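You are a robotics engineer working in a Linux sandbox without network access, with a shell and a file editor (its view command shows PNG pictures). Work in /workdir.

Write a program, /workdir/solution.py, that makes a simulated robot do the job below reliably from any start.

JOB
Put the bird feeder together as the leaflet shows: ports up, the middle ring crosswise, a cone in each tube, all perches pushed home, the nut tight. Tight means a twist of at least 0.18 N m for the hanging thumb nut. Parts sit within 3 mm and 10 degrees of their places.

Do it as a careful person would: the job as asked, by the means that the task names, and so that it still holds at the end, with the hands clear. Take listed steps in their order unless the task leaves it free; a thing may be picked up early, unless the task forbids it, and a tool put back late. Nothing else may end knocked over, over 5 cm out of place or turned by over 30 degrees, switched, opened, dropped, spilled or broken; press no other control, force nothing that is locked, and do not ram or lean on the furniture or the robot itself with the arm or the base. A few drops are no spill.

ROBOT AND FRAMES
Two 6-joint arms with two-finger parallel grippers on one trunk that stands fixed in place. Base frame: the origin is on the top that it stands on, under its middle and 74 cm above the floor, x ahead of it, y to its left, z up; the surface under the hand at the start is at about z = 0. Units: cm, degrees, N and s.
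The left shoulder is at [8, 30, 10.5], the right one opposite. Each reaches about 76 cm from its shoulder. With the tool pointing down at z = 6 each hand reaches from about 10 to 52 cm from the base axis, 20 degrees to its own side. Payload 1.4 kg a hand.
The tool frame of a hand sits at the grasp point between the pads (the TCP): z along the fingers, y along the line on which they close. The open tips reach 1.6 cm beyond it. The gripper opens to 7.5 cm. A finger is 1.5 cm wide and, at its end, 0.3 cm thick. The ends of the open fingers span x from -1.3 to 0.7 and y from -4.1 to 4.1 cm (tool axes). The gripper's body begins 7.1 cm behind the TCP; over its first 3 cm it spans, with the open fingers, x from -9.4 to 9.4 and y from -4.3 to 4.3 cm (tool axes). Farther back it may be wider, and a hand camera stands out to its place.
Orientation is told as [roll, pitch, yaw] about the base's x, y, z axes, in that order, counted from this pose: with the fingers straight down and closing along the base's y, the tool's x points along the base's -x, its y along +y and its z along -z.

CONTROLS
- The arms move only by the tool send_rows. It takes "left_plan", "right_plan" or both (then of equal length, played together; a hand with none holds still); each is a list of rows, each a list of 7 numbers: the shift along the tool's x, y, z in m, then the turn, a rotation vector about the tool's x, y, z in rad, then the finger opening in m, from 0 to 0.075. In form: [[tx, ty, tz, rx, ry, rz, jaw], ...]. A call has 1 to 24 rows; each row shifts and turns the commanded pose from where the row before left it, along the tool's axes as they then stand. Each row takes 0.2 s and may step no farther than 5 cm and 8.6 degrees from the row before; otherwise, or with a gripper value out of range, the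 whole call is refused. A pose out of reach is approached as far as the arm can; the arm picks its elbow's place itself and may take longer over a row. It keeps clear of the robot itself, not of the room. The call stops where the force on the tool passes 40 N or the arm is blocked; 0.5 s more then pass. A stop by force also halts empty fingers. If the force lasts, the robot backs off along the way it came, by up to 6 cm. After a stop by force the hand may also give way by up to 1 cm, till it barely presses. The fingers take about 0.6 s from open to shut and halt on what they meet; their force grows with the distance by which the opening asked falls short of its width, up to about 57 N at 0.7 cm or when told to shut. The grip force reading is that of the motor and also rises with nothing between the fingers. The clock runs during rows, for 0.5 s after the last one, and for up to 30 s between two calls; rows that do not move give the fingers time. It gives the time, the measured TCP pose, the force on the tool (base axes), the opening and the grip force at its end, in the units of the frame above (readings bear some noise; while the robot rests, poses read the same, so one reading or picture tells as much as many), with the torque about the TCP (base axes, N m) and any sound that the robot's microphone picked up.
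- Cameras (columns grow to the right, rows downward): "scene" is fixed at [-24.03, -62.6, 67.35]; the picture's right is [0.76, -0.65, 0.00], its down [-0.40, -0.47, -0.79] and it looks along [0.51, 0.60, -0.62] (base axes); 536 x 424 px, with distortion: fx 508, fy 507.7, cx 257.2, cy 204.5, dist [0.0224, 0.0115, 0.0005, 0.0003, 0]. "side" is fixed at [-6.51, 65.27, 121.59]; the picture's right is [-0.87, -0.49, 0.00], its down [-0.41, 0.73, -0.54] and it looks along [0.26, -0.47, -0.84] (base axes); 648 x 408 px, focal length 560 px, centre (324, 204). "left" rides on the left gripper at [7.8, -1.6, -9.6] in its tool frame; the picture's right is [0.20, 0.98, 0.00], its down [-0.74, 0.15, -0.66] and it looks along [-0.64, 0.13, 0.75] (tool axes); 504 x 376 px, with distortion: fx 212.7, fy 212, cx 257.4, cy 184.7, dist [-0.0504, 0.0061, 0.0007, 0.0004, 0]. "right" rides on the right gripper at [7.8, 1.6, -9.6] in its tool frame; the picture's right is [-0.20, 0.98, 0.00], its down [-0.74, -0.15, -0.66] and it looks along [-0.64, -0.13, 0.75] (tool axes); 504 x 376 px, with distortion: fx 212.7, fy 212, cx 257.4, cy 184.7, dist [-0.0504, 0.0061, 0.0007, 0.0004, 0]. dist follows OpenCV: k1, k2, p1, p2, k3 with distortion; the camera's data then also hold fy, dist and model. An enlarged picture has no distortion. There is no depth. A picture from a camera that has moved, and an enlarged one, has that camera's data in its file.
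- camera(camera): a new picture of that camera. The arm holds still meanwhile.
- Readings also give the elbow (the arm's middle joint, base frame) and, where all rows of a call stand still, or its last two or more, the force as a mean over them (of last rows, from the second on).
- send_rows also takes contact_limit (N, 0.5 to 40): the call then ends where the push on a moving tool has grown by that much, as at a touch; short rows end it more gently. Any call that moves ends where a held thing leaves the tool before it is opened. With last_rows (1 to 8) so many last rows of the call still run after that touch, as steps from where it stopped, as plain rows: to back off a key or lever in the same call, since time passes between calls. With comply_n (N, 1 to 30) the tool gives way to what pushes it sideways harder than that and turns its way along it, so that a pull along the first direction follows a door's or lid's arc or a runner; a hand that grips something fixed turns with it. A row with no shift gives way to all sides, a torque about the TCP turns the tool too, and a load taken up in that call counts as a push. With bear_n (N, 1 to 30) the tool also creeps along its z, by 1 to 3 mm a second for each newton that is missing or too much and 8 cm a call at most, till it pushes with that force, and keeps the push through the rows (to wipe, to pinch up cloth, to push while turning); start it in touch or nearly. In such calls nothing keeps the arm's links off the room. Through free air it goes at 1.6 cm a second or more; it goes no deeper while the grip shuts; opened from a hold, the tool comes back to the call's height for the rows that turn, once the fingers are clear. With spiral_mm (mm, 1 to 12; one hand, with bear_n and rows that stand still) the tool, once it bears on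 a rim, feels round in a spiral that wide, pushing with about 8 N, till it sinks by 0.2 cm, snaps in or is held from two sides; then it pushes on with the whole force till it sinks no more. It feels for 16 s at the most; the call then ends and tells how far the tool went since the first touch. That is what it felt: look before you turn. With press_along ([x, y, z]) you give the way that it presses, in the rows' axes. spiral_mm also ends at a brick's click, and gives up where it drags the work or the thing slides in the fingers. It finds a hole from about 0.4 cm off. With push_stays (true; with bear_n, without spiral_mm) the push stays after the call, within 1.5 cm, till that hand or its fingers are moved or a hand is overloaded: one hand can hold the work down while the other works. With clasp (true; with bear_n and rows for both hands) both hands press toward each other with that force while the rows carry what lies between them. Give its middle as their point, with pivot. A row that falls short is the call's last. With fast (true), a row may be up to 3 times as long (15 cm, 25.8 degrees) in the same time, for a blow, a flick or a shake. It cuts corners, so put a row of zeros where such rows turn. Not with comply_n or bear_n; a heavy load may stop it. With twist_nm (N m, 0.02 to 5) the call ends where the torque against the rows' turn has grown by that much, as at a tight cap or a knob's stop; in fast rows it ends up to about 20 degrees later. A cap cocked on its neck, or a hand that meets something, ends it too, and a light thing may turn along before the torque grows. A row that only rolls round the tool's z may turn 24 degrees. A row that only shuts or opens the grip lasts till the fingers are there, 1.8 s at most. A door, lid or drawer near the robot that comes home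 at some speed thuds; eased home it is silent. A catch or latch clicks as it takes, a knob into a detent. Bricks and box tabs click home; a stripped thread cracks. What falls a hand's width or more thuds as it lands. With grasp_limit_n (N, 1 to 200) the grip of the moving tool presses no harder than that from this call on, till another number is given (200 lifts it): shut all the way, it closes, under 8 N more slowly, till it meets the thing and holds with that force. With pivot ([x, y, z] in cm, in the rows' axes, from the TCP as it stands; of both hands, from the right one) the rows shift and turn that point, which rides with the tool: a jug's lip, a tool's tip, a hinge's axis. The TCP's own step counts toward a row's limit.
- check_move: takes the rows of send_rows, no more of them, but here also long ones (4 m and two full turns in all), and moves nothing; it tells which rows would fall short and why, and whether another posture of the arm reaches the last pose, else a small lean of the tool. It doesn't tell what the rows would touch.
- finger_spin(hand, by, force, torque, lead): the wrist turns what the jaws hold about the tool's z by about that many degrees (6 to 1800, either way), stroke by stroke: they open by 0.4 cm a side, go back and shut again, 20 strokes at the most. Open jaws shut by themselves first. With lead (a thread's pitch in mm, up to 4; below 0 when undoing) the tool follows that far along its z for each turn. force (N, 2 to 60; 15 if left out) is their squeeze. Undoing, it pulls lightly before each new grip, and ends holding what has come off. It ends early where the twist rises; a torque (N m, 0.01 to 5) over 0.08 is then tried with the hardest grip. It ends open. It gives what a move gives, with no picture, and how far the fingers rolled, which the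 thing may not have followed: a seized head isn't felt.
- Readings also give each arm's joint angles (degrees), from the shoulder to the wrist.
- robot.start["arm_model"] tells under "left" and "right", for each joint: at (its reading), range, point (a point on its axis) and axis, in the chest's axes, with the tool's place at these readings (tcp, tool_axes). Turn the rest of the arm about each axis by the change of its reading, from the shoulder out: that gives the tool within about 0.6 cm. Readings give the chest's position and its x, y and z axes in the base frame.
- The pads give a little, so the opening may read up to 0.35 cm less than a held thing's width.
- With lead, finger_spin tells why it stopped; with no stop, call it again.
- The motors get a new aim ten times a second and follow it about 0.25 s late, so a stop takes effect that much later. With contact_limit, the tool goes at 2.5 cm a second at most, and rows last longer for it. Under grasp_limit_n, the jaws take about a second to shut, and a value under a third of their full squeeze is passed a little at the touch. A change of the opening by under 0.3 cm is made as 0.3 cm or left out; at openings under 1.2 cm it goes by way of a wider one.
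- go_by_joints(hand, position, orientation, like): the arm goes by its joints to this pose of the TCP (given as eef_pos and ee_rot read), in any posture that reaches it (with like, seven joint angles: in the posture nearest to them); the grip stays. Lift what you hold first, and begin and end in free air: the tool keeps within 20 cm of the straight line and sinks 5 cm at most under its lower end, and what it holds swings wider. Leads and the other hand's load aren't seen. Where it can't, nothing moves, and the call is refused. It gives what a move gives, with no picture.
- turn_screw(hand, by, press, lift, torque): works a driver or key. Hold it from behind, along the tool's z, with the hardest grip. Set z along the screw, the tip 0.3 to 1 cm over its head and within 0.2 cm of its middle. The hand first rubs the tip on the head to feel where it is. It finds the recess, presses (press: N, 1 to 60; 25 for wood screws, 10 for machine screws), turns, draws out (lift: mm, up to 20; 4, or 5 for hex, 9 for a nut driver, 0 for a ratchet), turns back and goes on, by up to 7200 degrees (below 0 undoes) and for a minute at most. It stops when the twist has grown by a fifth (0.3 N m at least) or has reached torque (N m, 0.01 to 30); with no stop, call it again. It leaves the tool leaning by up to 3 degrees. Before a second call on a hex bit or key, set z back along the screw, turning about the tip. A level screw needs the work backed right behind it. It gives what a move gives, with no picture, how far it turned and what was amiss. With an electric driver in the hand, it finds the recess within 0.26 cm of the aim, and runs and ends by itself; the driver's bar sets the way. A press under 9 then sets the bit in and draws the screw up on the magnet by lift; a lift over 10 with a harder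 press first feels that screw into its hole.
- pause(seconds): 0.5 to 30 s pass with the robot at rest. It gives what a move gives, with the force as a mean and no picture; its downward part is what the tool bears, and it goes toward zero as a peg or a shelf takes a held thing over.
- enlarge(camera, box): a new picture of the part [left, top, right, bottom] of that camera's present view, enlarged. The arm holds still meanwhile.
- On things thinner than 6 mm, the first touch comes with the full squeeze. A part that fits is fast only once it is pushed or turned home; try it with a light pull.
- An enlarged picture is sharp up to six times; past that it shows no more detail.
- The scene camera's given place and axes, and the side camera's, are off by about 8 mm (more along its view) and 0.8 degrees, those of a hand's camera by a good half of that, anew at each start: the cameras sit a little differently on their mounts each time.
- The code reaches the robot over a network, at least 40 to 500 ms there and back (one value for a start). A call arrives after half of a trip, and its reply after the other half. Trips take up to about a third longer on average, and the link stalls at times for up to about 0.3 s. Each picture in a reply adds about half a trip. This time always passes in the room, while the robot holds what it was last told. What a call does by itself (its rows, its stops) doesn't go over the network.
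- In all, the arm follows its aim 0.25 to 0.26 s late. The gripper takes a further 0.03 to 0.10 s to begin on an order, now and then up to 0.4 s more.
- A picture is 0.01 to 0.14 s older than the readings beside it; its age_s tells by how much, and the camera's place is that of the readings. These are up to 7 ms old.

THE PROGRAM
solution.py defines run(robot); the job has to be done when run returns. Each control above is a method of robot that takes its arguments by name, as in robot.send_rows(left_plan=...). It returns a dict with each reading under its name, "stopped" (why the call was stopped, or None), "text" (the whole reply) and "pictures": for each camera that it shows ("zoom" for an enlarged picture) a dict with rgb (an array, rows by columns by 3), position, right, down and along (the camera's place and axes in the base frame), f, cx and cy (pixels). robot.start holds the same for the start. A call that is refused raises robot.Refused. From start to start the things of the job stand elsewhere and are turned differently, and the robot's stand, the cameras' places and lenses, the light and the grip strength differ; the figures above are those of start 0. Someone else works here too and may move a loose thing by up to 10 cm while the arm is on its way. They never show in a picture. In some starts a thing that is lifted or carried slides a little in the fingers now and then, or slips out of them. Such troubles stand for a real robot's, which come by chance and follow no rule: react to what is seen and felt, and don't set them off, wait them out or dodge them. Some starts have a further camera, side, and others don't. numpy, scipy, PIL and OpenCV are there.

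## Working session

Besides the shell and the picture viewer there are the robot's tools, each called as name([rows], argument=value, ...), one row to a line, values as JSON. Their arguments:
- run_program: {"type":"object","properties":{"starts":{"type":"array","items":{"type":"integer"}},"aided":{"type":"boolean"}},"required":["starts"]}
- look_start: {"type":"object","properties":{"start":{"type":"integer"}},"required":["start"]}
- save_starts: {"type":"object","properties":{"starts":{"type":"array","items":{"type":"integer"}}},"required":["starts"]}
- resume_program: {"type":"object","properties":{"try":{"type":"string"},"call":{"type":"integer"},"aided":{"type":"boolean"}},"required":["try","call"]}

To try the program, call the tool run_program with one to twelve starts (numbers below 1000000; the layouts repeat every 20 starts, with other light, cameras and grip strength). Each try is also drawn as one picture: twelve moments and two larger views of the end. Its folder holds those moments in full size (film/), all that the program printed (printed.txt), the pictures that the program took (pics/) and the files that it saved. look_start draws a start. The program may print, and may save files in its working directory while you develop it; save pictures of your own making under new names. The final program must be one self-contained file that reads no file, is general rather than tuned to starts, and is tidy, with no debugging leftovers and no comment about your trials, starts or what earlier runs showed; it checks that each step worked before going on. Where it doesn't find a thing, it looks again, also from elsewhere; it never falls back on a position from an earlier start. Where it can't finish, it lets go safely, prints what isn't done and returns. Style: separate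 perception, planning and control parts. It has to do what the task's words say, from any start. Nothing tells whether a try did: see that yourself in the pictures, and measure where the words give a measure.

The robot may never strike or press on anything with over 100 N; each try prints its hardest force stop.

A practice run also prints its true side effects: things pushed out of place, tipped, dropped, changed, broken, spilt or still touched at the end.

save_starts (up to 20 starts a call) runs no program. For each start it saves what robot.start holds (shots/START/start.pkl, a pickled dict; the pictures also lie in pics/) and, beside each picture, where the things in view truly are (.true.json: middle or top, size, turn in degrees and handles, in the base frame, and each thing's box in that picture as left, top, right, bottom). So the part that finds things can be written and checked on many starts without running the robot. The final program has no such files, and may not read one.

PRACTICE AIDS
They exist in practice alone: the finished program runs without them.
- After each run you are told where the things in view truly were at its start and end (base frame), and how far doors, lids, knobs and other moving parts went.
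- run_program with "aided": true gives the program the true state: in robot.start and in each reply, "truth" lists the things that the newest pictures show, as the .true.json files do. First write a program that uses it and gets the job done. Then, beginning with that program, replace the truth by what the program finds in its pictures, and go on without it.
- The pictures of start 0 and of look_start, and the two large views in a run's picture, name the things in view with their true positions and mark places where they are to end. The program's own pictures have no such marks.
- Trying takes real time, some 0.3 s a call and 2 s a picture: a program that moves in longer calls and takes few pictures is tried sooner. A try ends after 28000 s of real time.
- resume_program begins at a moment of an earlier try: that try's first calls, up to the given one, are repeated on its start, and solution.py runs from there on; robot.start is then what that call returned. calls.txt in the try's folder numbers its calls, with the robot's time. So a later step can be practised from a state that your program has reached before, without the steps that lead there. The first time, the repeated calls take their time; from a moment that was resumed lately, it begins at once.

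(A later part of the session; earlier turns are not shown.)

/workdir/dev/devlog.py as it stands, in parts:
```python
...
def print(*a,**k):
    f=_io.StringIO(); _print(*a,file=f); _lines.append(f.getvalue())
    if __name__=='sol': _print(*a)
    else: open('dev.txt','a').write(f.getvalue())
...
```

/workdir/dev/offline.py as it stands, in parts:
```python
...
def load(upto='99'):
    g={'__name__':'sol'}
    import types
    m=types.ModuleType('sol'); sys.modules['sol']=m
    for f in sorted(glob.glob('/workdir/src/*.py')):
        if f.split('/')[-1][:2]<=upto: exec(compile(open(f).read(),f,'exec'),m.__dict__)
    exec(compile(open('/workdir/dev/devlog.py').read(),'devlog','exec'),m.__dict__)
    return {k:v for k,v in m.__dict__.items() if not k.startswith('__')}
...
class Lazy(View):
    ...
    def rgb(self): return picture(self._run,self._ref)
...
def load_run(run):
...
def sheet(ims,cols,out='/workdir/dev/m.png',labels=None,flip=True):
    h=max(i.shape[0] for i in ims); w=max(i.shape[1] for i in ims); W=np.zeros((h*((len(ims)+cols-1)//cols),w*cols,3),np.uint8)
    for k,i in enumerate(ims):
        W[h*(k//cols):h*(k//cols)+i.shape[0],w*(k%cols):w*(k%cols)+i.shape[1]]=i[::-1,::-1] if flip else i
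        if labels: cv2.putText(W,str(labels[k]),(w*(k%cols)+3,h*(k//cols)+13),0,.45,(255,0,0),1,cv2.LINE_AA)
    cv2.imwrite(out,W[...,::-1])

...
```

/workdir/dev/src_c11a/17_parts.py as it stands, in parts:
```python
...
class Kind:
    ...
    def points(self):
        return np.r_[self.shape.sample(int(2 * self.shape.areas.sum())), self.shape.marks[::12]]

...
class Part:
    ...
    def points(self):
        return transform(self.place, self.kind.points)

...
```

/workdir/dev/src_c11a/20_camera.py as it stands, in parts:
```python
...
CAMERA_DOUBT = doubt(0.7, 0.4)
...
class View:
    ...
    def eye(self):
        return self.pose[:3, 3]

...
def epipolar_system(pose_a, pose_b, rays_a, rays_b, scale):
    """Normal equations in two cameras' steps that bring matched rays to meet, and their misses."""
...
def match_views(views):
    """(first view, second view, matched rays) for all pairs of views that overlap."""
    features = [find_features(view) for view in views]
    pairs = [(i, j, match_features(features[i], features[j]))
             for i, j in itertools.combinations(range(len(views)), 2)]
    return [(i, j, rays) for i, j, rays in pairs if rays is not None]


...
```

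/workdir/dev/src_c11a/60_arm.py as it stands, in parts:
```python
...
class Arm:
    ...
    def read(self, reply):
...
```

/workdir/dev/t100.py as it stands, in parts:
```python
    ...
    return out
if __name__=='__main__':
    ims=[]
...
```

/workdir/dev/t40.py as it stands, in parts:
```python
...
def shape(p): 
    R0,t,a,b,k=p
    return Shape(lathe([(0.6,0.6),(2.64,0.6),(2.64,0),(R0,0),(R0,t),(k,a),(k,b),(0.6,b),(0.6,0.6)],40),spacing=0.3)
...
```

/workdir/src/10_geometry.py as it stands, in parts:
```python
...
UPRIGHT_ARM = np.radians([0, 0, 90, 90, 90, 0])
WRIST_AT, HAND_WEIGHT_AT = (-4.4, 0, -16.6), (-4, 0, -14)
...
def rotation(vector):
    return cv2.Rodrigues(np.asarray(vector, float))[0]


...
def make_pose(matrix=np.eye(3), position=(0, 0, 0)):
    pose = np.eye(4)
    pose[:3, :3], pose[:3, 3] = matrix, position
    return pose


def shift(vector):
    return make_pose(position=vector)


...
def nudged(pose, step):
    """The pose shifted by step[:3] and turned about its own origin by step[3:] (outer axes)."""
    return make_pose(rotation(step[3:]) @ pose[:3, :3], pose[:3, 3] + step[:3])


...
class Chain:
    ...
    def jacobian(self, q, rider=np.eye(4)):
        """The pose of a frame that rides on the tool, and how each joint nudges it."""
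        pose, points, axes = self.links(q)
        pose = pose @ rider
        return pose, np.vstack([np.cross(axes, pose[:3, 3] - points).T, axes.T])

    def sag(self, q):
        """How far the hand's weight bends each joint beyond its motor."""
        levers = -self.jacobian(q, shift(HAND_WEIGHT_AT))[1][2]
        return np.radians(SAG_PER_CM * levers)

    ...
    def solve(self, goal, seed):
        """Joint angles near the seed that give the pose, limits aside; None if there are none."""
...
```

```bash
cd /workdir && for d in runs/036_* runs/030_* runs/029_*; do echo "$(basename $d) $(grep -m1 -A2 '^cal' $d/dev.txt | tr -s ' ' | tr '\n' ' ' | cut -c1-260)"; done; cat src/20_camera.py
```

```text
036_start123 cal 197 0.04 [0.06 0.02 0.03 0.03 0.06 0.03]   [-0.85 0.45 -0.35 0.36 -2.3 1.33] [ 0.22 -0.11 -0.9 ] [ 0.13 -0. -0.01] [-0.14 0.37 -0.03]   [ 0.5 0.27 -0.29 0.29 0.04 -1.45] [0.25 0.07 0.31] [ 0.27 0.19 -0.02] [ 0.14 -0.37 0.03] 
036_start124 cal 208 0.041 [0.06 0.02 0.03 0.03 0.07 0.04]   [-0.6 0.26 -0.21 2.51 -0.86 0.45] [-0.16 -0. 0.15] [-0.17 0.36 -0. ] [ 1.09 0.41 -0.46]   [ 0.14 0.63 -0.33 -3.04 -1.24 2.83] [ 0.62 0.23 -0.7 ] [ 0.11 -0.4 0.02] [-1.09 -0.41 0.46] 
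036_start125 cal 219 0.039 [0.14 0.05 0.08 0.06 0.1 0.09]   [-0.69 0.3 0.23 -0.8 -0.49 1.59] [-0.02 -0.14 0.13] [-0.09 0.04 -0.01] [ 0.71 0.51 -0.74]   [ 1.22 0.86 0.53 -5.55 0.15 2.12] [-0.38 -0.3 1.03] [ 0.24 -0.12 0.04] [-0.71 -0.51 0.74] 
036_start126 cal 187 0.04 [0.07 0.02 0.03 0.02 0.04 0.04]   [ 0.13 0.81 -0.84 2.78 0.34 0.19] [ 0.03 -0.35 0.47] [-0.08 -0.38 0.02] [-0.07 0.41 0.05]   [-0.2 0.29 0.17 2.12 -1.52 -1.21] [-0.03 0.15 -0.42] [ 0.17 -0.38 -0.02] [ 0.07 -0.41 -0.05] 
036_start127 cal 178 0.038 [0.06 0.03 0.04 0.03 0.04 0.04]   [ 0.49 0.63 -0.63 3.28 1.14 2.95] [-0.04 0.05 -0.11] [ 0.2 -0.2 -0.03] [-0.55 0.05 0.22]   [ 0.3 0.39 -0.3 6.44 0.56 -4.08] [ 0.49 0.18 -0.43] [ 0.12 -0.2 -0.05] [ 0.55 -0.05 -0.22] 
036_start128 cal 184 0.035 [0.06 0.02 0.03 0.02 0.04 0.03]   [ 0.17 -0.01 -0.6 -2.56 -1.38 0.77] [-0.26 -0.42 -0.55] [-0.08 0.03 0.02] [-0.66 0.37 -0.03]   [-0.48 -0.07 -0.22 1.77 -0.73 0.61] [ 0.17 -0.12 0.04] [0.22 0.12 0.02] [ 0.66 -0.37 0.03] 
036_start129 cal 181 0.039 [0.09 0.02 0.03 0.02 0.07 0.04]   [-0.7 0.22 -0.46 1.43 -1.56 -0.89] [ 0.05 0.22 -0.28] [-0.62 -0.37 -0.01] [ 0.65 -0.16 -0.33]   [ 0.55 -0.05 -0.03 -2.56 1.24 -0.98] [ 0.71 -0.1 -0.39] [-0.32 0. 0. ] [-0.65 0.16 0.33] 
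036_start130 cal 181 0.037 [0.06 0.02 0.03 0.02 0.05 0.04]   [-0.15 0.31 -0.67 -1.79 0.01 0.78] [-0.01 -0.18 -0.41] [ 0.37 -0.1 0. ] [ 0. -0.04 -0.49]   [ 0.6 0.43 0.41 -2.67 2.56 0.51] [-0.41 -0.41 0.78] [ 0.18 -0.35 0.03] [-0. 0.04 0.49] 
036_start131 cal 156 0.038 [0.05 0.01 0.01 0.01 0.04 0.03]   [-0.39 0.39 -0.53 -0.21 -0.09 -2.21] [ 0.69 0.05 -0.53] [-0.17 -0.33 0.01] [-0.19 0.26 -0.09]   [ 0.91 0.43 -0.46 -0.32 0.43 3.05] [-0.63 -0.45 0.46] [-0. 0.18 0.06] [ 0.19 -0.26 0.09] 
036_start132 cal 140 0.036 [0.06 0.02 0.02 0.02 0.04 0.04]   [ 0.42 0.31 -0.52 -2.23 -1.3 -0.4 ] [-0.25 0.01 0.06] [-0.35 0.09 0.01] [-0.66 0.13 0.07]   [ 0.1 0.53 -0.5 2.67 2.26 -1.35] [-0.39 0.03 0.18] [-0.57 0.04 -0.02] [ 0.66 -0.13 -0.07] 
036_start133 cal 142 0.047 [0.05 0.01 0.01 0.01 0.04 0.03]   [ 0.48 -0.22 -0.17 1.19 0.92 2.75] [-1.19 0.11 0.45] [-0.26 -0.47 -0.02] [ 0.41 -0.03 -0.15]   [-0.27 -0.02 -0.22 0.97 0.76 5.19] [ 0.45 -0.16 -0.26] [0.22 0.54 0.07] [-0.41 0.03 0.15] 
036_start134 cal 187 0.037 [0.05 0.02 0.02 0.02 0.05 0.03]   [ 0.55 0.05 -1.12 -2.24 -0.03 -1.32] [-1.34 -0.18 -0.24] [-0.27 -0.12 0.04] [ 0.21 0.03 -0.3 ]   [-0.3 0.07 -0.88 -1.39 1.13 0.93] [-0.11 0.08 0.34] [ 0.37 -0.23 0. ] [-0.21 -0.03 0.3 ] 
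030_start106 cal 156 0.046 [0.07 0.01 0.02 0.02 0.06 0.04]   [ 0.35 0.6 -0.8 2.91 0.35 0.33] [ 0.29 0.03 -0.63] [ 0.2 -0.13 -0.01] [ 0.08 0.37 -0.03]   [ 0.02 0.36 -0.11 2.47 -1.55 -1.16] [-0.61 -0.3 0.26] [-0.56 -0.1 0. ] [-0.08 -0.37 0.03] 
030_start107 cal 213 0.035 [0.08 0.03 0.03 0.03 0.05 0.04]   [ 0.91 0.54 -0.73 3.47 1.16 3.35] [ 0.03 0.06 -0.2 ] [ 0.16 0.08 -0.04] [-0.37 -0.09 0.19]   [-0.28 0.41 -0.14 6.43 0.47 -4.58] [-0.24 -0.38 -0.61] [-0.01 -0.45 -0.02] [ 0.37 0.09 -0.19] 
030_start109 cal 179 0.043 [0.08 0.02 0.03 0.02 0.06 0.05]   [-1.44 0.34 -0.88 1.88 -1.48 -1.61] [-0.62 -0.29 -0.1 ] [ 0.25 -0.31 0.04] [ 0.25 -0.02 -0.35]   [ 1.18 -0.07 0.08 -2.65 1.01 -1.37] [ 0.05 -0.12 0.1 ] [ 0.08 -0.18 -0. ] [-0.25 0.02 0.35] 
030_start110 cal 199 0.036 [0.07 0.03 0.04 0.03 0.06 0.04]   [ 0.07 0.13 -0.91 -1.44 0.1 0.94] [-0.12 -0.05 0.08] [-0.17 -0.46 -0. ] [ 0.06 -0.09 -0.26]   [ 0.44 0.26 -0.22 -2. 2.35 0.89] [ 1.04 0.59 -1.21] [-0.54 -0.33 -0.02] [-0.06 0.09 0.26] 
030_start111 cal 158 0.04 [0.07 0.01 0.02 0.01 0.04 0.04]   [-0.17 0.45 -0.64 -0.26 0. -2.49] [-0.48 -0.19 0.41] [-0.05 -0.56 0.04] [-0.08 -0.04 -0.09]   [ 0.05 0.23 0.08 -0.83 0.51 3.44] [0.39 0.11 0.46] [-0.07 -0.34 0.03] [0.08 0.04 0.09] 
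030_start113 cal 172 0.045 [0.05 0.02 0.02 0.01 0.06 0.04]   [ 0.29 -0.38 -0.28 1.22 0.85 2.48] [-0.2 -0.39 0.17] [0.3 0.42 0. ] [ 0.1 0.22 -0.11]   [ 0.31 -0.12 -0.39 1.17 0.81 5.38] [-0.4 0.12 0.16] [0.1 0.18 0.04] [-0.1 -0.22 0.11] 
030_start115 cal 170 0.038 [0.05 0.03 0.03 0.02 0.04 0.03]   [-0.2 0.15 -0.47 0.17 -2.19 1.6 ] [-0.12 -0.04 -0.35] [ 0.14 -0.2 -0.01] [ 0.27 0.23 -0.14]   [ 0.01 0.14 -0.57 0.01 1.1 -1.16] [0.5 0.08 0.01] [-0.29 -0.16 -0.01] [-0.27 -0.23 0.14] 
030_start116 cal 179 0.036 [0.06 0.02 0.03 0.02 0.04 0.04]   [-0.37 -0.09 -0.37 -0.99 -1.45 -3.89] [-0.4 0.05 -0.05] [-0.03 -0.14 0.04] [-0.22 0.02 -0.06]   [-0.39 0.13 -0.94 1.29 -0.88 -0.61] [0.15 0.43 0.29] [ 0.06 -0.32 -0.03] [ 0.22 -0.02 0.06] 
030_start118 cal 172 0.044 [0.07 0.03 0.04 0.03 0.07 0.05]   [-1.67 -0.19 0.42 -2.53 -2.51 0.45] [-0.6 -0.06 0.22] [ 0.18 -0.06 0.01] [ 0.19 -0.27 -0.55]   [ 0.74 0.86 -0.14 -3.83 2.44 -4.33] [-0.13 -0.32 -0.04] [ 0.31 -0.05 -0.02] [-0.19 0.27 0.55] 
030_start120 cal 207 0.033 [0.06 0.02 0.03 0.03 0.04 0.04]   [-0.93 0.29 -0.54 2.22 0.15 5.25] [ 0.28 0.28 -0.41] [-0.46 0.18 -0.07] [ 0.67 0.56 -0.22]   [ 0.34 -0.09 -0.23 -4.03 -3.07 2.37] [-0.48 0.16 -0.15] [0.21 0.11 0.01] [-0.67 -0.56 0.22] 
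030_start121 cal 228 0.036 [0.07 0.01 0.02 0.02 0.05 0.04]   [ 0.03 -0.05 -0.88 -1.58 1.3 4.74] [-0.15 0.13 -0.43] [ 0.02 -0.33 -0.06] [-0.63 -0.03 -0.22]   [-0.18 0.43 -0.32 0.36 -0.46 -2. ] [ 0.21 -0.08 -0.36] [ 0.42 -0.33 -0.01] [0.63 0.03 0.22] 
030_start122 cal 212 0.045 [0.06 0.02 0.02 0.02 0.05 0.04]   [-0.44 -0.14 -0.81 -1.45 1.08 0.74] [-0.51 -0.06 0.23] [-0.36 -0.02 0. ] [-0.22 -0.25 -0.22]   [ 0.74 0.33 -0.83 -1.28 2.07 2.6 ] [ 0.62 0.28 -0.83] [0.9 0.41 0.01] [0.22 0.25 0.22] 
029_start101 cal 182 0.038 [0.05 0.02 0.02 0.02 0.04 0.04]   [-0.59 -0.58 0.12 -2.44 1.32 4.3 ] [ 0.15 0.02 -0.18] [ 0.17 0.32 -0.05] [-0.98 0.35 -0.26]   [ 1.13 0.65 -0.76 0.73 -0.57 -1.97] [-0.23 -0.57 0.23] [-0.28 -0.29 0.02] [ 0.98 -0.35 0.26] 
029_start102 cal 177 0.043 [0.08 0.01 0.02 0.02 0.05 0.04]   [ 0.01 0.18 -1.02 -1.37 1.04 0.72] [ 0.09 -0.19 -0.6 ] [0. 0.24 0. ] [-0.06 -0.34 -0.26]   [ 0.43 0.17 -0.48 -1.48 2.17 2.54] [-0.18 0.54 -0.06] [-0.31 -0.2 -0.01] [0.06 0.34 0.26] 
029_start103 cal 166 0.043 [0.06 0.02 0.03 0.02 0.05 0.04]   [-1.53 0.4 -0.47 0.58 -2.3 1.53] [ 0.1 -0.08 -0.49] [-0.34 -0. -0.01] [-0.48 0.28 -0.12]   [ 1.09 0.34 0.16 -0.33 -0.01 -1.59] [ 0.19 -0.4 -0.34] [ 0.09 -0.55 0.01] [ 0.48 -0.28 0.12] 
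029_start105 cal 183 0.049 [0.14 0.06 0.09 0.08 0.1 0.07]   [-1.62 0.54 -0.14 -0.52 -0.4 1.99] [-0.05 -0.39 -0.41] [-0.31 0.01 0.01] [ 0.1 0.48 -0.83]   [ 1.8 0.73 2.53 -7.59 -0.24 2.45] [0.38 0.25 0.26] [-0.47 -0.14 0.01] [-0.1 -0.48 0.83] 
029_start92 cal 164 0.037 [0.05 0.02 0.02 0.02 0.04 0.03]   [-0.23 0.14 -0.54 -2.19 -1.14 -0.27] [-0.43 0.42 0.41] [-0.15 -0.07 -0.02] [-1.07 0.16 0.03]   [ 0.91 0.46 -0.44 2.82 2.22 -0.92] [-0.18 0.07 -0.28] [-0.02 -0.26 -0.02] [ 1.07 -0.16 -0.03] 
029_start93 cal 181 0.043 [0.06 0.02 0.03 0.02 0.06 0.05]   [ 0.04 -0.32 -0.16 1.19 0.73 2.54] [-0.35 0.33 1.06] [ 0.15 0.27 -0.04] [ 0.06 0.3 -0.11]   [ 0.43 0.23 -0.55 1. 0.77 5.04] [0.24 0.11 0.11] [-0.08 0.47 0.04] [-0.06 -0.3 0.11] 
029_start94 cal 211 0.038 [0.07 0.03 0.04 0.03 0.04 0.05]   [-0.43 -0.36 -0.37 -2.75 0.03 -1.2 ] [ 0.36 -0.06 -0.73] [ 0.12 -0.09 0.01] [-0.4 0.16 -0.13]   [ 0.88 0.17 -0.85 -1.47 0.93 1. ] [-0.34 -0.06 0.3 ] [ 0.31 -0.14 0.01] [ 0.4 -0.16 0.13] 
029_start95 cal 210 0.039 [0.05 0.03 0.03 0.02 0.04 0.04]   [-1.36 -0.27 -0.35 0.4 -2.17 1.92] [ 0.1 -0.3 -0.31] [-0.24 0.25 0. ] [-0.3 0.18 -0.2 ]   [ 1.18 0.11 -0.68 0.28 1.04 -0.75] [-0.29 -0.01 0.06] [ 0.09 -0.29 -0.01] [ 0.3 -0.18 0.2 ] 
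029_start96 cal 216 0.034 [0.06 0.02 0.03 0.02 0.05 0.04]   [-0.11 0.34 -1.28 -0.46 -1.51 -3.73] [ 0.31 -0.16 0.05] [-0.48 -0.15 0.05] [-0.17 0.3 -0.11]   [-0.41 0.34 -0.73 0.95 -0.94 -0.56] [ 0.84 0.5 -1.01] [ 0.07 -0.49 -0.03] [ 0.17 -0.3 0.11] 
029_start97 cal 148 0.045 [0.08 0.02 0.02 0.02 0.04 0.04]   [-0.2 0.02 -0.35 2.07 0.8 -0.89] [ 0.27 0.53 -0.25] [-0.16 0.17 -0.03] [-0.12 0.46 -0.23]   [ 0.89 0.02 0.24 0.63 -0.77 2.26] [0.17 0.05 0.03] [-0.34 -0.07 0.02] [ 0.12 -0.46 0.23] 
029_start98 cal 218 0.038 [0.07 0.04 0.05 0.04 0.07 0.06]   [-2.01 0.02 -0.09 -2.09 -2.55 0.57] [-0.13 -0.19 0.09] [-0.1 0.66 0.01] [-0.22 -0.22 -0.33]   [ 1.37 0.25 -0.03 -3.58 2.35 -4.04] [ 0.29 -0.28 0.84] [-0.26 0.6 -0.02] [0.22 0.22 0.33] 
029_start99 cal 185 0.035 [0.07 0.02 0.03 0.02 0.06 0.03]   [-0.16 0.56 -0.25 0.9 1.03 0.21] [ 0.93 -0.07 -0.27] [-0.18 0.43 -0.01] [ 0.24 -0.14 -0.12]   [ 0.13 0.91 -0.67 -0.78 0.2 -1.18] [ 0.4 -0.02 0.31] [ 0.08 0.25 -0.01] [-0.24 0.14 0.12] 

# ======================================================================================
# Perception: pictures and the calibration of the arms
# ======================================================================================

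def doubt(shifts, degrees):
    """How far a pose may be off, along and about three axes."""
    return np.r_[np.ones(3) * shifts, np.radians(np.ones(3) * degrees)]


CAMERA_DOUBT = doubt(0.7, 0.4)
VIEW_DOUBT = doubt(0.07, 0.15)
SURE = doubt(0.003, 0.01)


class View:
    """A picture with its lens and the pose of its camera (x right, y down, z ahead)."""

    def __init__(self, picture):
        self.rgb = np.ascontiguousarray(picture["rgb"], np.uint8)
        self.size = np.array(self.rgb.shape[1::-1])
        self.focal = np.array([picture["f"], picture.get("fy", picture["f"])], float)
        self.centre = np.array([picture["cx"], picture["cy"]], float) - 0.5
        self.lens = np.array(picture.get("dist", np.zeros(5)), float)
        axes = orthonormal([picture["right"], picture["down"], picture["along"]])
        self.pose = make_pose(axes, picture["position"])
        self.hand = self.q = None       # the arm that carries the camera, and its joint readings
        self.blinds = []                # (shape, pose) of the fingers when it was taken
        self.gain = np.ones(3)          # undoes the camera's colour cast
        self._ridges = {}

    @property
    def eye(self):
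        return self.pose[:3, 3]

    def move(self, change):
        self.pose = change @ self.pose
        self.blinds = [(shape, change @ pose) for shape, pose in self.blinds[:3]] + self.blinds[3:]

    def project(self, points):
        local = (np.asarray(points) - self.eye) @ self.pose[:3, :3]
        depth = np.maximum(local[..., 2], 1e-3)
        x, y = np.clip(local[..., 0] / depth, -3, 3), np.clip(local[..., 1] / depth, -3, 3)
        k1, k2, p1, p2, k3 = self.lens
        r2 = x * x + y * y
        radial = 1 + r2 * (k1 + r2 * (k2 + r2 * k3))
        bent = [x * radial + 2 * p1 * x * y + p2 * (r2 + 2 * x * x),
                y * radial + 2 * p2 * x * y + p1 * (r2 + 2 * y * y)]
        return np.stack(bent, -1) * self.focal + self.centre

    def local_rays(self, pixels):
        bent = (np.reshape(pixels, (-1, 1, 2)) - self.centre) / self.focal
        flat = cv2.undistortPointsIter(bent, np.eye(3), self.lens, None, None, (3, 30, 1e-9))
        return unit(np.c_[flat[:, 0], np.ones(len(flat))])

    def shows(self, pixels, border=0):
        return np.all((pixels >= border) & (pixels <= self.size - 1 - border), axis=-1)

    def frame(self, points):
        """The part of the picture, of its own proportions, that holds the points."""
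        pixels = np.clip(self.project(points), 0, self.size)
        half = self.size / 2 * np.clip(((np.ptp(pixels, axis=0) + 30) / self.size).max(), 1 / 6, 1)
        middle = np.clip((pixels.min(0) + pixels.max(0)) / 2, half, self.size - half)
        return [int(round(edge)) for edge in (*(middle - half), *(middle + half))]

    @cached_property
    def hsv(self):
        balanced = np.float32(np.minimum(self.rgb * self.gain / 255, 1))
        return cv2.cvtColor(cv2.GaussianBlur(balanced, (0, 0), 1), cv2.COLOR_RGB2HSV)

    @property
    def finger_colour(self):
        return self.rgb[cv2.dilate(self.free, np.ones((15, 15))) == 0].mean(0)

    @cached_property
    def free(self):
        """1 for each pixel that the camera's own fingers leave free, else 0."""
        free = np.ones(self.rgb.shape[:2], np.float32)
        for shape, pose in self.blinds[:2]:
            for corners in self.project(transform(pose, shape.faces)):
                cv2.fillConvexPoly(free, np.int32(corners), 0)
        return cv2.erode(free, np.ones((5, 5)))

    @cached_property
    def edges(self):
        """Each pixel's colour gradient, as its size times (cos, sin) of twice its direction."""
        smooth = cv2.GaussianBlur(np.float32(self.rgb + 8.0) ** 0.7, (0, 0), 1.0)
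        smooth = smooth @ np.float32([[0.6, 0.6, 0.6], [1.4, -1.4, 0], [0.8, 0.8, -1.6]]).T
        right, down = cv2.Scharr(smooth, -1, 1, 0), cv2.Scharr(smooth, -1, 0, 1)
        doubled = np.dstack([np.sum(right ** 2 - down ** 2, 2), 2 * np.sum(right * down, 2)])
        return doubled / np.sqrt(norm(doubled, axis=2, keepdims=True) + 1e-6)

    @cached_property
    def grain(self):
        """The strength of edges that are mere noise."""
        return max(2.5 * np.percentile(norm(self.edges[::3, ::3], axis=2), 20), 5)

    def ridges(self, width):
        """The crests of the edges, of strength 1 at most, fading off over so many pixels."""
        width = max(1, round(width))
        if width not in self._ridges:
            size = norm(self.edges, axis=2)
            angle = np.arctan2(self.edges[..., 1], self.edges[..., 0]) / 2
            slopes = [np.int16(size * along) for along in (np.cos(angle), np.sin(angle))]
            crest = cv2.Canny(*slopes, 1.5 * self.grain, 2.5 * self.grain, L2gradient=True) > 0
            crest[0, 0] = True
            gap, nearest = cv2.distanceTransformWithLabels(np.uint8(~crest), cv2.DIST_L2, 3,
                                                           labelType=cv2.DIST_LABEL_PIXEL)
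            crests = self.edges[crest] / (size[crest, None] + 0.5 * self.grain)
            fading = np.exp(-0.25 * (gap[..., None] / width) ** 2)
            self._ridges[width] = np.float32(crests[nearest - 1] * fading)
        return self._ridges[width]


def find_features(view):
    """Rays (camera axes) and descriptors of the picture's features."""
    grey = cv2.cvtColor(view.rgb, cv2.COLOR_RGB2GRAY)
    points, descriptors = cv2.SIFT_create(1200, contrastThreshold=0.02).detectAndCompute(grey, None)
    if len(points) < 2:
        return np.zeros((0, 3)), np.zeros((0, 128))
    rays = view.local_rays(np.array([point.pt for point in points]) - 0.25)
    return rays, np.sqrt(descriptors / descriptors.sum(1, keepdims=True))


def match_features(first, second):
    """Pairs of rays that see the same spot of the room from two places."""
    if min(len(first[0]), len(second[0])) < 20:
        return None
    likeness = first[1] @ second[1].T
    best = likeness.argmax(1)
    gaps = np.sqrt(np.maximum(2 - 2 * np.partition(likeness, -2, axis=1)[:, -2:], 0))
    sure = (gaps[:, 1] < 0.8 * gaps[:, 0]) & (likeness.argmax(0)[best] == np.arange(len(best)))
    sure &= norm(first[0] - second[0][best], axis=1) > 0.015       # not riding with the camera
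    a, b = first[0][sure], second[0][best[sure]]
    if len(a) < 14:
        return None
    _, fits = cv2.findEssentialMat(a[:, :2] / a[:, 2:], b[:, :2] / b[:, 2:], np.eye(3),
                                   cv2.RANSAC, 0.999, 0.006, 300)
    if fits is None or fits.sum() < 12:
        return None
    return a[fits[:, 0] > 0], b[fits[:, 0] > 0]


def epipolar_system(pose_a, pose_b, rays_a, rays_b, scale):
    """Normal equations in two cameras' steps that bring matched rays to meet, and their misses."""
    a, b = rays_a @ pose_a[:3, :3].T, rays_b @ pose_b[:3, :3].T
    baseline = pose_b[:3, 3] - pose_a[:3, 3]
    across_a, across_b = np.cross(baseline, a), np.cross(baseline, b)
    size = np.sqrt(np.sum(across_a ** 2 + across_b ** 2, 1, keepdims=True))
    miss = np.sum(across_a * b, 1, keepdims=True) / size
    by_shift = np.cross(a, b) - miss / size * (np.cross(a, across_a) + np.cross(b, across_b))
    weight = 1 / np.hypot(2 * scale, 2 * miss)
    rows = np.c_[-by_shift, np.cross(across_b, a), by_shift, np.cross(b, across_a)] * weight / size
    return rows.T @ rows, rows.T @ (miss * weight)[:, 0], miss[:, 0]


def match_views(views):
    """(first view, second view, matched rays) for all pairs of views that overlap."""
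    features = [find_features(view) for view in views]
    pairs = [(i, j, match_features(features[i], features[j]))
             for i, j in itertools.combinations(range(len(views)), 2)]
    return [(i, j, rays) for i, j, rays in pairs if rays is not None]


def calibrate_arms(arms, views, pairs):
    """Finds what the readings of each arm are off by, such that all the hands' views agree.

    Returns, for each arm, the joints' offsets, the camera's pose on the tool and the shift of the
    arm's foot.
    """
    if len(pairs) < max(len(views), 20):
        raise Trouble("too few views overlap to calibrate the arms")
    arm_doubt = np.r_[np.radians([2, 1, 1, 4, 4, 4]), CAMERA_DOUBT, [1.5, 1.5, 0.4]]
    play = np.radians([0.1, 0.05, 0.05, 0.05, 0.1, 0.1])
    stiffness = np.r_[np.tile(arm_doubt, len(arms)), np.tile(play, len(views))] ** -2
    values = np.zeros(len(stiffness))
    by_arm, by_view = values[:15 * len(arms)].reshape(-1, 15), values[15 * len(arms):].reshape(-1, 6)
    for scale in np.r_[np.geomspace(0.05, 0.0015, 12), [0.0015] * 12]:
        poses, chain_rule = [], np.zeros((len(views), 6, len(values)))
        for i, view in enumerate(views):
            k = [arm.name for arm in arms].index(view.hand)
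            chain, mount = arms[k].motors, nudged(arms[k].mount, by_arm[k, 6:12])
            q = view.q + by_arm[k, :6] + chain.sag(view.q) + by_view[i]
            pose, by_joint = chain.jacobian(q, mount)
            poses.append(shift(by_arm[k, 12:]) @ pose)
            by_mount = np.kron(np.eye(2), pose[:3, :3] @ mount[:3, :3].T)
            chain_rule[i, :, 15 * k:15 * k + 15] = np.c_[by_joint, by_mount, np.eye(6, 3)]
            chain_rule[i, :, 15 * len(arms) + 6 * i:][:, :6] = by_joint
        curvature, slope, misses = np.zeros((6 * len(views),) * 2), np.zeros(6 * len(views)), []
        for i, j, rays in pairs:
            block, pull, miss = epipolar_system(poses[i], poses[j], *rays, scale)
            places = np.r_[6 * i:6 * i + 6, 6 * j:6 * j + 6]
            curvature[np.ix_(places, places)] += block
            slope[places] += pull
            misses.append(miss)
        chain_rule = chain_rule.reshape(-1, len(values))
        values -= np.linalg.solve(chain_rule.T @ curvature @ chain_rule + np.diag(stiffness),
                                  chain_rule.T @ slope + stiffness * values)
    print("cal", len(pairs), np.degrees(np.median(np.abs(np.concatenate(misses)))).round(3), np.degrees(by_view.std(0)), *[f"\n   {np.degrees(v[:6])} {v[6:9]} {np.degrees(v[9:12])} {v[12:]}" for v in by_arm])  # DEV
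    if np.median(np.abs(np.concatenate(misses))) > 0.003:
        raise Trouble("the views don't agree on a calibration of the arms")
    return [(v[:6], nudged(arm.mount, v[6:12]), v[12:]) for arm, v in zip(arms, by_arm)]


def triangulate(views, pairs):
    """The spots of the room where matched rays meet at a fair angle."""
    spots = []
    for i, j, rays in pairs:
        a, b = rays[0] @ views[i].pose[:3, :3].T, rays[1] @ views[j].pose[:3, :3].T
        baseline, normal = views[j].eye - views[i].eye, np.cross(a, b)
        depth = np.sum(np.cross(baseline, b) * normal, 1) / np.sum(normal ** 2, 1)
        good = (norm(normal, axis=1) > 0.2) & (depth > 12) & (np.abs(unit(normal) @ baseline) < 0.3)
        spots.append((views[i].eye + a * depth[:, None])[good])
    return np.concatenate(spots)
```

```bash
cd /workdir/dev && cat > t110.py <<'E'
"per-view residuals of the calibration"
from offline import *
import inspect,re
G=sys.modules['sol'].__dict__
src=open('/workdir/src/20_camera.py').read()
f=src[src.index('def calibrate_arms'):src.index('def triangulate')]
f=f.replace("    return [(v[:6]","    global BV; BV=by_view,poses,misses\n    return [(v[:6]")
exec(f,G)
def survey_views(L):
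    c=min(k for k,v in L['checks'].items() if v[0]=='step1')
    t=max([0]+[k for k,v in L['checks'].items() if v[0]=='trouble' and k<c])
    V=[v for v in L['views'] if t<v.call<=c and v.h!='fixed' and v.rgb.shape[1]==504 and v.lens.any()]
    mv={m['call']:m for m in L['moves']}
    return [v for v in V if v.call-1 in mv and np.allclose(mv[v.call-1]['aim'],mv[max(k for k in mv if k<v.call-1)]['aim'] if v.call-1>min(mv) else 0)]
if __name__=='__main__':
    L=load_run(sys.argv[1]); V=survey_views(L); print(len(V))
    pairs=match_views(V); arms=list(L['arms'].values())
    G['calibrate_arms'](arms,V,pairs); bv,poses,misses=G['BV']
    for i,v in enumerate(V):
        ms=[m for (a,b,_),m in zip(pairs,misses) if i in(a,b)]
        print(v.call,v.h[0],np.degrees(v.q).round(),np.degrees(bv[i]),len(ms),sum(map(len,ms)),np.degrees(np.median(np.abs(np.concatenate(ms)))).round(3) if ms else '')
    sheet([cv2.resize(v.rgb,(252,188)) for v in V],6,labels=[v.call for v in V])
E
python3 t110.py 036_start125
```

```text
30
cal 219 0.039 [0.14 0.05 0.08 0.06 0.1  0.09] 
   [-0.69  0.3   0.23 -0.8  -0.49  1.59] [-0.02 -0.14  0.13] [-0.09  0.04 -0.01] [ 0.71  0.51 -0.74] 
   [ 1.22  0.86  0.53 -5.55  0.15  2.12] [-0.38 -0.3   1.03] [ 0.24 -0.12  0.04] [-0.71 -0.51  0.74]
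13 l [27. 19. 69. 74. 76. 21.] [ 0.07  0.   -0.    0.   -0.03 -0.04] 22 865 0.036
17 l [ 29.  22.  64.  81.  81. -34.] [-0.09 -0.02 -0.01 -0.01 -0.05  0.01] 24 735 0.049
21 l [ 29.  13.  98.  66. 116. -64.] [ 0.01  0.01 -0.   -0.01 -0.03 -0.03] 4 82 0.101
24 l [ 20.  -1.  93.  82. 109. -75.] [-0.03  0.01  0.01 -0.01 -0.01  0.06] 6 135 0.068
28 l [ 5. -0. 99. 83. 84. -5.] [ 0.12  0.03  0.04  0.02  0.04 -0.08] 21 692 0.033
32 l [ 18. -11. 116.  64.  34. -59.] [-0.05  0.02  0.01 -0.    0.04  0.04] 22 854 0.038
36 l [ 19. -22. 113.  63.  32. -77.] [-0.08 -0.01 -0.01  0.    0.05  0.03] 18 706 0.032
40 l [ 12. -21. 114.  71.  28. -77.] [ 0.08  0.    0.01  0.01 -0.03 -0.01] 18 966 0.028
44 l [  -8.  -29.  130.   57.   95. -100.] [ 0.03  0.    0.    0.01 -0.01 -0.03] 1 44 0.029
51 l [ 37. -27. 123.  67.  80.  52.] [-0.   -0.    0.01  0.01  0.03 -0.03] 22 873 0.032
55 l [ 38. -26. 118.  67.  91.  70.] [-0.01 -0.01 -0.02  0.   -0.02  0.  ] 18 1002 0.028
59 l [ 52. -37. 123.  71.  89.  35.] [-0.08 -0.02 -0.01 -0.02  0.05  0.07] 17 591 0.041
63 l [ 62. -40. 127.  72.  92. 103.] [ 0.   -0.02 -0.02 -0.02 -0.   -0.01] 17 727 0.029
71 l [  7. -13. 112.  66.  74. 111.] [ 0.05  0.01  0.01  0.01 -0.04 -0.01] 2 24 0.358
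76 l [-42.   9.  92.  77.  75.  62.] [-0.02 -0.   -0.   -0.    0.    0.01] 2 31 0.676
80 r [ -3.   3.  95.  68. 114. -79.] [ 0.16 -0.02 -0.02 -0.   -0.11 -0.04] 9 149 0.114
84 r [ 13.  -5.  99.  81.  85. -32.] [ 0.03  0.01  0.02  0.03  0.12 -0.02] 22 871 0.04
88 r [21. -3. 99. 58. 86. -6.] [-0.05  0.06  0.1   0.08  0.2  -0.16] 20 869 0.039
93 r [ -2.  -6. 102.  82.  71.  20.] [ 0.04  0.02 -0.02 -0.03  0.08  0.01] 20 789 0.041
96 r [-18.   1. 101.  81.  58.  38.] [-0.15 -0.09 -0.12 -0.08 -0.06 -0.08] 20 597 0.048
99 r [-27.  -9. 106.  82.  67. 103.] [ 0.03  0.   -0.   -0.01 -0.04 -0.01] 2 30 0.2
104 r [  3. -25. 123.  63.  73.  94.] [ 0.04  0.04  0.04  0.02 -0.04  0.03] 15 272 0.058
110 r [ 29. -49. 123.  78.  81.  55.] [ 0.01  0.03  0.1   0.09 -0.22  0.2 ] 21 646 0.063
116 r [ 56. -40. 120.  72.  79.  33.] [-0.03  0.17  0.23  0.17 -0.23  0.28] 13 405 0.043
124 r [ 11. -40. 131.  64.  43. -71.] [-0.21 -0.02 -0.02 -0.01  0.18  0.01] 18 688 0.04
128 r [  6. -34. 135.  62.  34. -88.] [-0.45 -0.03 -0.05 -0.05  0.17  0.04] 15 490 0.035
133 r [ -16.  -17.  115.   65.   93. -105.] [ 0.08 -0.02 -0.01  0.   -0.1  -0.01] 6 97 0.163
137 r [ 13. -18. 120.  78. 110. -89.] [ 0.03  0.02  0.03  0.03 -0.09 -0.03] 13 250 0.079
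141 r [  26.  -12.  113.   76.  102. -110.] [-0.02 -0.01 -0.02 -0.01 -0.01  0.02] 10 156 0.157
153 r [103. -60. 131.  58. 135.  39.] [ 0.49 -0.16 -0.28 -0.24  0.15 -0.25] 20 964 0.041
```

View /workdir/dev/m.png

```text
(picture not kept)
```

```bash
cd /workdir/dev; cat > t111.py <<'E'
"calibration with extra terms"
from t110 import *
import os
def cached(run):
    f=f'/tmp/cal_{run}.pkl'
    L=load_run(run); V=survey_views(L)
    if not os.path.exists(f): pickle.dump(match_views(V),open(f,'wb'))
    return L,V,pickle.load(open(f,'rb'))
def calib(arms,views,pairs,tilt=0,sag=0,gain=0):
    N=15+2+6+6
    arm_doubt=np.r_[np.radians([2,1,1,4,4,4]),CAMERA_DOUBT,[1.5,1.5,0.4],np.radians([tilt+1e-6]*2),[sag+1e-6]*6,[gain+1e-9]*6]
    play=np.radians([0.1,0.05,0.05,0.05,0.1,0.1])
    stiffness=np.r_[np.tile(arm_doubt,2),np.tile(play,len(views))]**-2
    values=np.zeros(len(stiffness)); by_arm,by_view=values[:2*N].reshape(-1,N),values[2*N:].reshape(-1,6)
    for scale in np.r_[np.geomspace(0.05,0.0015,12),[0.0015]*12]:
        poses,cr=[],np.zeros((len(views),6,len(values)))
        for i,view in enumerate(views):
            k=[a.name for a in arms].index(view.hand); v=by_arm[k]
            chain,mount=arms[k].motors,nudged(arms[k].mount,v[6:12]); s=chain.sag(view.q); d=view.q-UPRIGHT_ARM
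            q=view.q+v[:6]+s*(1+v[17:23])+by_view[i]+d*v[23:]
            pose,bj=chain.jacobian(q,mount); foot=chain.points[0]
            poses.append(shift(v[12:15]+foot)@make_pose(rotation(np.r_[v[15:17],0]))@shift(-foot)@pose)
            bm=np.kron(np.eye(2),pose[:3,:3]@mount[:3,:3].T)
            bt=np.vstack([np.cross([X,Y],pose[:3,3]-foot).T,np.eye(3,2)])
            cr[i,:,N*k:N*k+N]=np.c_[bj,bm,np.eye(6,3),bt,bj*s,bj*d]; cr[i,:,2*N+6*i:][:,:6]=bj
        C,sl,misses=np.zeros((6*len(views),)*2),np.zeros(6*len(views)),[]
        for i,j,rays in pairs:
            b,p,m=epipolar_system(poses[i],poses[j],*rays,scale); pl=np.r_[6*i:6*i+6,6*j:6*j+6]; C[np.ix_(pl,pl)]+=b; sl[pl]+=p; misses.append(m)
        cr=cr.reshape(-1,len(values)); values-=np.linalg.solve(cr.T@C@cr+np.diag(stiffness),cr.T@sl+stiffness*values)
    m=np.concatenate(misses)
    return dict(cost=((by_view/play)**2).sum(),data=np.log1p((m/.0015)**2).sum()/4,med=np.degrees(np.median(abs(m))),by_arm=by_arm,by_view=by_view)
if __name__=='__main__':
  for run in sys.argv[1:]:
    L,V,pairs=cached(run); arms=list(L['arms'].values()); print(run,len(V))
    for kw in ({},dict(tilt=.7),dict(sag=.5),dict(gain=.01),dict(tilt=.7,sag=.5),dict(tilt=.7,sag=.5,gain=.01)):
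        r=calib(arms,V,pairs,**kw); a=r['by_arm']
        print('  ',list(kw),'%.0f %.0f %.3f'%(r['cost'],r['data'],r['med']),*([np.degrees(a[:,15:17]).ravel()] if 'tilt' in kw else []),*([a[:,18:22].ravel()] if 'sag' in kw else []),*([100*a[:,23:].ravel()] if 'gain' in kw else []))
E
python3 t111.py 036_start125 029_start105 036_start129 036_start123
```

```text
036_start125 30
   [] 263 1998 0.039
   ['tilt'] 241 2004 0.040 [ 0.31 -0.01  0.84 -0.57]
   ['sag'] 263 1989 0.039 [ 0.22 -0.12 -0.17  0.21  0.34  0.33 -0.54  0.54]
   ['gain'] 199 1972 0.037 [-0.37  0.1  -0.16 -0.18 -0.22 -0.16  1.58  0.85 -0.43  1.01  0.4   0.06]
   ['tilt', 'sag'] 239 1994 0.039 [ 0.26  0.02  0.83 -0.6 ] [ 0.13 -0.04  0.07  0.27  0.38  0.43 -0.4   0.82]
   ['tilt', 'sag', 'gain'] 186 1970 0.037 [ 0.14 -0.03  0.67 -0.5 ] [-0.06 -0.1  -0.01  0.06  0.02  0.69  0.15  0.1 ] [-0.24  0.01 -0.24 -0.4  -0.28 -0.09  1.42  0.72 -0.62  0.96  0.12  0.08]
029_start105 30
   [] 311 1748 0.049
   ['tilt'] 303 1743 0.048 [ 0.58 -0.46  1.09 -0.18]
   ['sag'] 302 1732 0.048 [ 0.03  0.16  0.37 -0.13  0.87  0.94 -0.9   0.6 ]
   ['gain'] 302 1707 0.047 [ 0.22  0.33  0.15 -0.77  0.13 -0.24  0.51  2.29  0.9  -0.52 -0.56 -0.24]
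   ['tilt', 'sag'] 293 1729 0.048 [ 0.48 -0.36  1.01 -0.26] [ 0.03  0.17  0.42  0.13  0.88  1.03 -0.8   0.7 ]
   ['tilt', 'sag', 'gain'] 283 1705 0.046 [ 0.19 -0.14  0.76 -0.54] [ 0.05  0.02  0.12  0.01 -0.21  0.87 -0.67  0.21] [ 0.2   0.34  0.15 -0.77 -0.16 -0.23  0.35  2.18  0.63 -0.84 -0.76 -0.2 ]
036_start129 31
   [] 63 1772 0.039
   ['tilt'] 63 1766 0.039 [ 0.43 -0.46  0.59  0.23]
   ['sag'] 53 1768 0.039 [ 0.15  0.07  0.32  0.31  0.39 -0.1  -0.83  0.39]
   ['gain'] 43 1763 0.039 [-0.38  0.03 -0.07 -0.35 -0.35  0.07  0.25  0.96  0.43  1.11 -0.06  0.11]
   ['tilt', 'sag'] 53 1763 0.039 [ 0.33 -0.46  0.53  0.23] [ 0.14  0.08  0.35  0.48  0.33 -0.09 -0.79  0.4 ]
   ['tilt', 'sag', 'gain'] 41 1759 0.039 [ 0.23 -0.45  0.57  0.22] [-0.01  0.01  0.27  0.12 -0.03  0.15 -0.14  0.02] [-0.4  -0.06 -0.16 -0.3  -0.55  0.04  0.24  0.89  0.42  0.97 -0.11  0.11]
036_start123 30
   [] 52 1974 0.040
   ['tilt'] 48 1971 0.039 [ 0.28 -0.28  0.02  0.28]
   ['sag'] 46 1968 0.039 [0.39 0.03 0.43 0.39 0.64 0.14 0.   0.56]
   ['gain'] 36 1964 0.039 [-0.33  0.06 -0.49 -0.64 -0.35  0.04 -0.04  0.77 -0.09 -0.67 -0.72 -0.05]
   ['tilt', 'sag'] 44 1966 0.039 [ 0.24 -0.29  0.02  0.28] [ 0.4   0.04  0.45  0.34  0.61  0.09 -0.07  0.36]
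   ['tilt', 'sag', 'gain'] 35 1962 0.039 [ 0.17 -0.25  0.09  0.23] [-0.01  0.06  0.34  0.07  0.11  0.08 -0.02 -0.05] [-0.37  0.1  -0.44 -0.51 -0.34  0.05 -0.01  0.75 -0.05 -0.51 -0.59 -0.07]
```

```bash
cd /workdir/dev && cat > t112.py <<'E'
"calibration with generic extra terms"
from t110 import *
import os
def cached(run,n):
    f=f'/tmp/cal_{run}_{n}.pkl'
    L=load_run(run); mv={m['call']:m for m in L['moves']}
    V=[v for v in L['views'] if v.h!='fixed' and v.lens.any() and v.call>10 and v.call-1 in mv and v.call-2 in mv and np.allclose(mv[v.call-1]['aim'],mv[v.call-2]['aim'])][:n]
    for v in V:
        qs=np.array([m['q_goal'] for m in L['moves'] if m['h']==v.h and m['call']<v.call][-8:]); d=np.diff(qs,axis=0); s=np.zeros(6)
        for r in d: s=np.clip(s+r/np.radians(.3),-1,1)
        v.dir=s
    if not os.path.exists(f): pickle.dump(match_views(V),open(f,'wb'))
    return L,V,pickle.load(open(f,'rb'))
def lever(chain,q): return -chain.jacobian(q,shift(HAND_WEIGHT_AT))[1][2]
F=dict(grav=lambda c,v:np.tanh(lever(c,v.q)/.5),dir=lambda c,v:v.dir,sin=lambda c,v:np.sin(v.q),cos=lambda c,v:np.cos(v.q),sin2=lambda c,v:np.sin(2*v.q),cos2=lambda c,v:np.cos(2*v.q),sag=lambda c,v:np.degrees(c.sag(v.q)))
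def calib(arms,views,pairs,terms,tilt=0,pl=1,prior=.5):
    N=17+6*len(terms)
    arm_doubt=np.r_[np.radians([2,1,1,4,4,4]),CAMERA_DOUBT,[1.5,1.5,0.4],np.radians([tilt+1e-6]*2),np.radians([prior]*(N-17))]
    play=np.radians([0.1,0.05,0.05,0.05,0.1,0.1])
    stiffness=np.r_[np.tile(arm_doubt,2),np.tile(play*pl,len(views))]**-2
    values=np.zeros(len(stiffness)); by_arm,by_view=values[:2*N].reshape(-1,N),values[2*N:].reshape(-1,6)
    for scale in np.r_[np.geomspace(0.05,0.0015,12),[0.0015]*12]:
        poses,cr=[],np.zeros((len(views),6,len(values)))
        for i,view in enumerate(views):
            k=[a.name for a in arms].index(view.hand); v=by_arm[k]
            chain,mount=arms[k].motors,nudged(arms[k].mount,v[6:12]); fs=np.array([F[t](chain,view) for t in terms]).reshape(-1,6)
            q=view.q+v[:6]+chain.sag(view.q)+by_view[i]+(fs*v[17:].reshape(-1,6)).sum(0)
            pose,bj=chain.jacobian(q,mount); foot=chain.points[0]
            poses.append(shift(v[12:15]+foot)@make_pose(rotation(np.r_[v[15:17],0]))@shift(-foot)@pose)
            bm=np.kron(np.eye(2),pose[:3,:3]@mount[:3,:3].T)
            bt=np.vstack([np.cross([X,Y],pose[:3,3]-foot).T,np.eye(3,2)])
            cr[i,:,N*k:N*k+N]=np.hstack([bj,bm,np.eye(6,3),bt]+[bj*f for f in fs]); cr[i,:,2*N+6*i:][:,:6]=bj
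        C,sl,misses=np.zeros((6*len(views),)*2),np.zeros(6*len(views)),[]
        for i,j,rays in pairs:
            b,p,m=epipolar_system(poses[i],poses[j],*rays,scale); q=np.r_[6*i:6*i+6,6*j:6*j+6]; C[np.ix_(q,q)]+=b; sl[q]+=p; misses.append(m)
        cr=cr.reshape(-1,len(values)); values-=np.linalg.solve(cr.T@C@cr+np.diag(stiffness),cr.T@sl+stiffness*values)
    m=np.concatenate(misses)
    return dict(cost=((by_view/play)**2).sum(),data=np.log1p((m/.0015)**2).sum()/4,med=np.degrees(np.median(abs(m))),by_arm=by_arm,by_view=by_view,poses=poses,misses=misses)
if __name__=='__main__':
    L,V,pairs=cached(sys.argv[1],int(sys.argv[2])); arms=list(L['arms'].values()); print(len(V),len(pairs))
    for terms in ([],['grav'],['dir'],['sin','cos'],['sin2','cos2'],['grav','sag'],['grav','dir','sag']):
        r=calib(arms,V,pairs,terms); a=r['by_arm']
        print('  ',terms,'%.0f %.0f %.3f'%(r['cost'],r['data'],r['med']),np.degrees(a[0,17:]),np.degrees(a[1,17:]))
E
time python3 t112.py 036_start125 82
```

```text
82 1380
   [] 665 14989 0.042 [] []
   ['grav'] 636 14978 0.041 [ 0.    0.03 -0.05  0.09  0.11  0.15] [ 0.    0.05  0.09  0.04  0.16 -0.42]
   ['dir'] 585 14985 0.042 [-0.05 -0.    0.02 -0.02 -0.06 -0.04] [-0.06  0.03  0.03  0.06 -0.13 -0.09]
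   ['sin', 'cos'] 458 14903 0.040 [-0.04 -0.    0.01 -0.01  0.08 -0.05  0.09  0.1   0.02  0.22  0.22  0.04] [-0.15  0.15 -0.09  0.33 -1.28  0.03 -1.4   1.42 -0.03 -0.18 -0.06 -0.16]
   ['sin2', 'cos2'] 479 14936 0.041 [-0.02 -0.06  0.1   0.17  0.12 -0.04  0.06  0.03 -0.04  0.03  0.03  0.03] [-0.3  -0.14  0.18  0.29  0.1   0.05 -0.39  0.51  0.09 -0.45  0.38 -0.08]
   ['grav', 'sag'] 582 14935 0.041 [ 0.    0.03 -0.02  0.09  0.13  0.16  0.    0.09 -0.26  0.09 -0.06  0.  ] [ 0.    0.01  0.05  0.16  0.01 -0.33  0.    0.56  0.27 -2.52  1.18  0.  ]
   ['grav', 'dir', 'sag'] 518 14941 0.041 [ 0.    0.04 -0.04  0.08  0.13  0.1  -0.05 -0.    0.01 -0.01 -0.05 -0.04  0.    0.04 -0.25  0.05 -0.2   0.  ] [ 0.    0.02  0.04  0.16 -0.07 -0.36 -0.06  0.02  0.02  0.06 -0.1  -0.1   0.    0.58  0.51 -2.32  1.11  0.  ]
real	3m7.807s
user	5m49.435s
sys	0m0.912s
```

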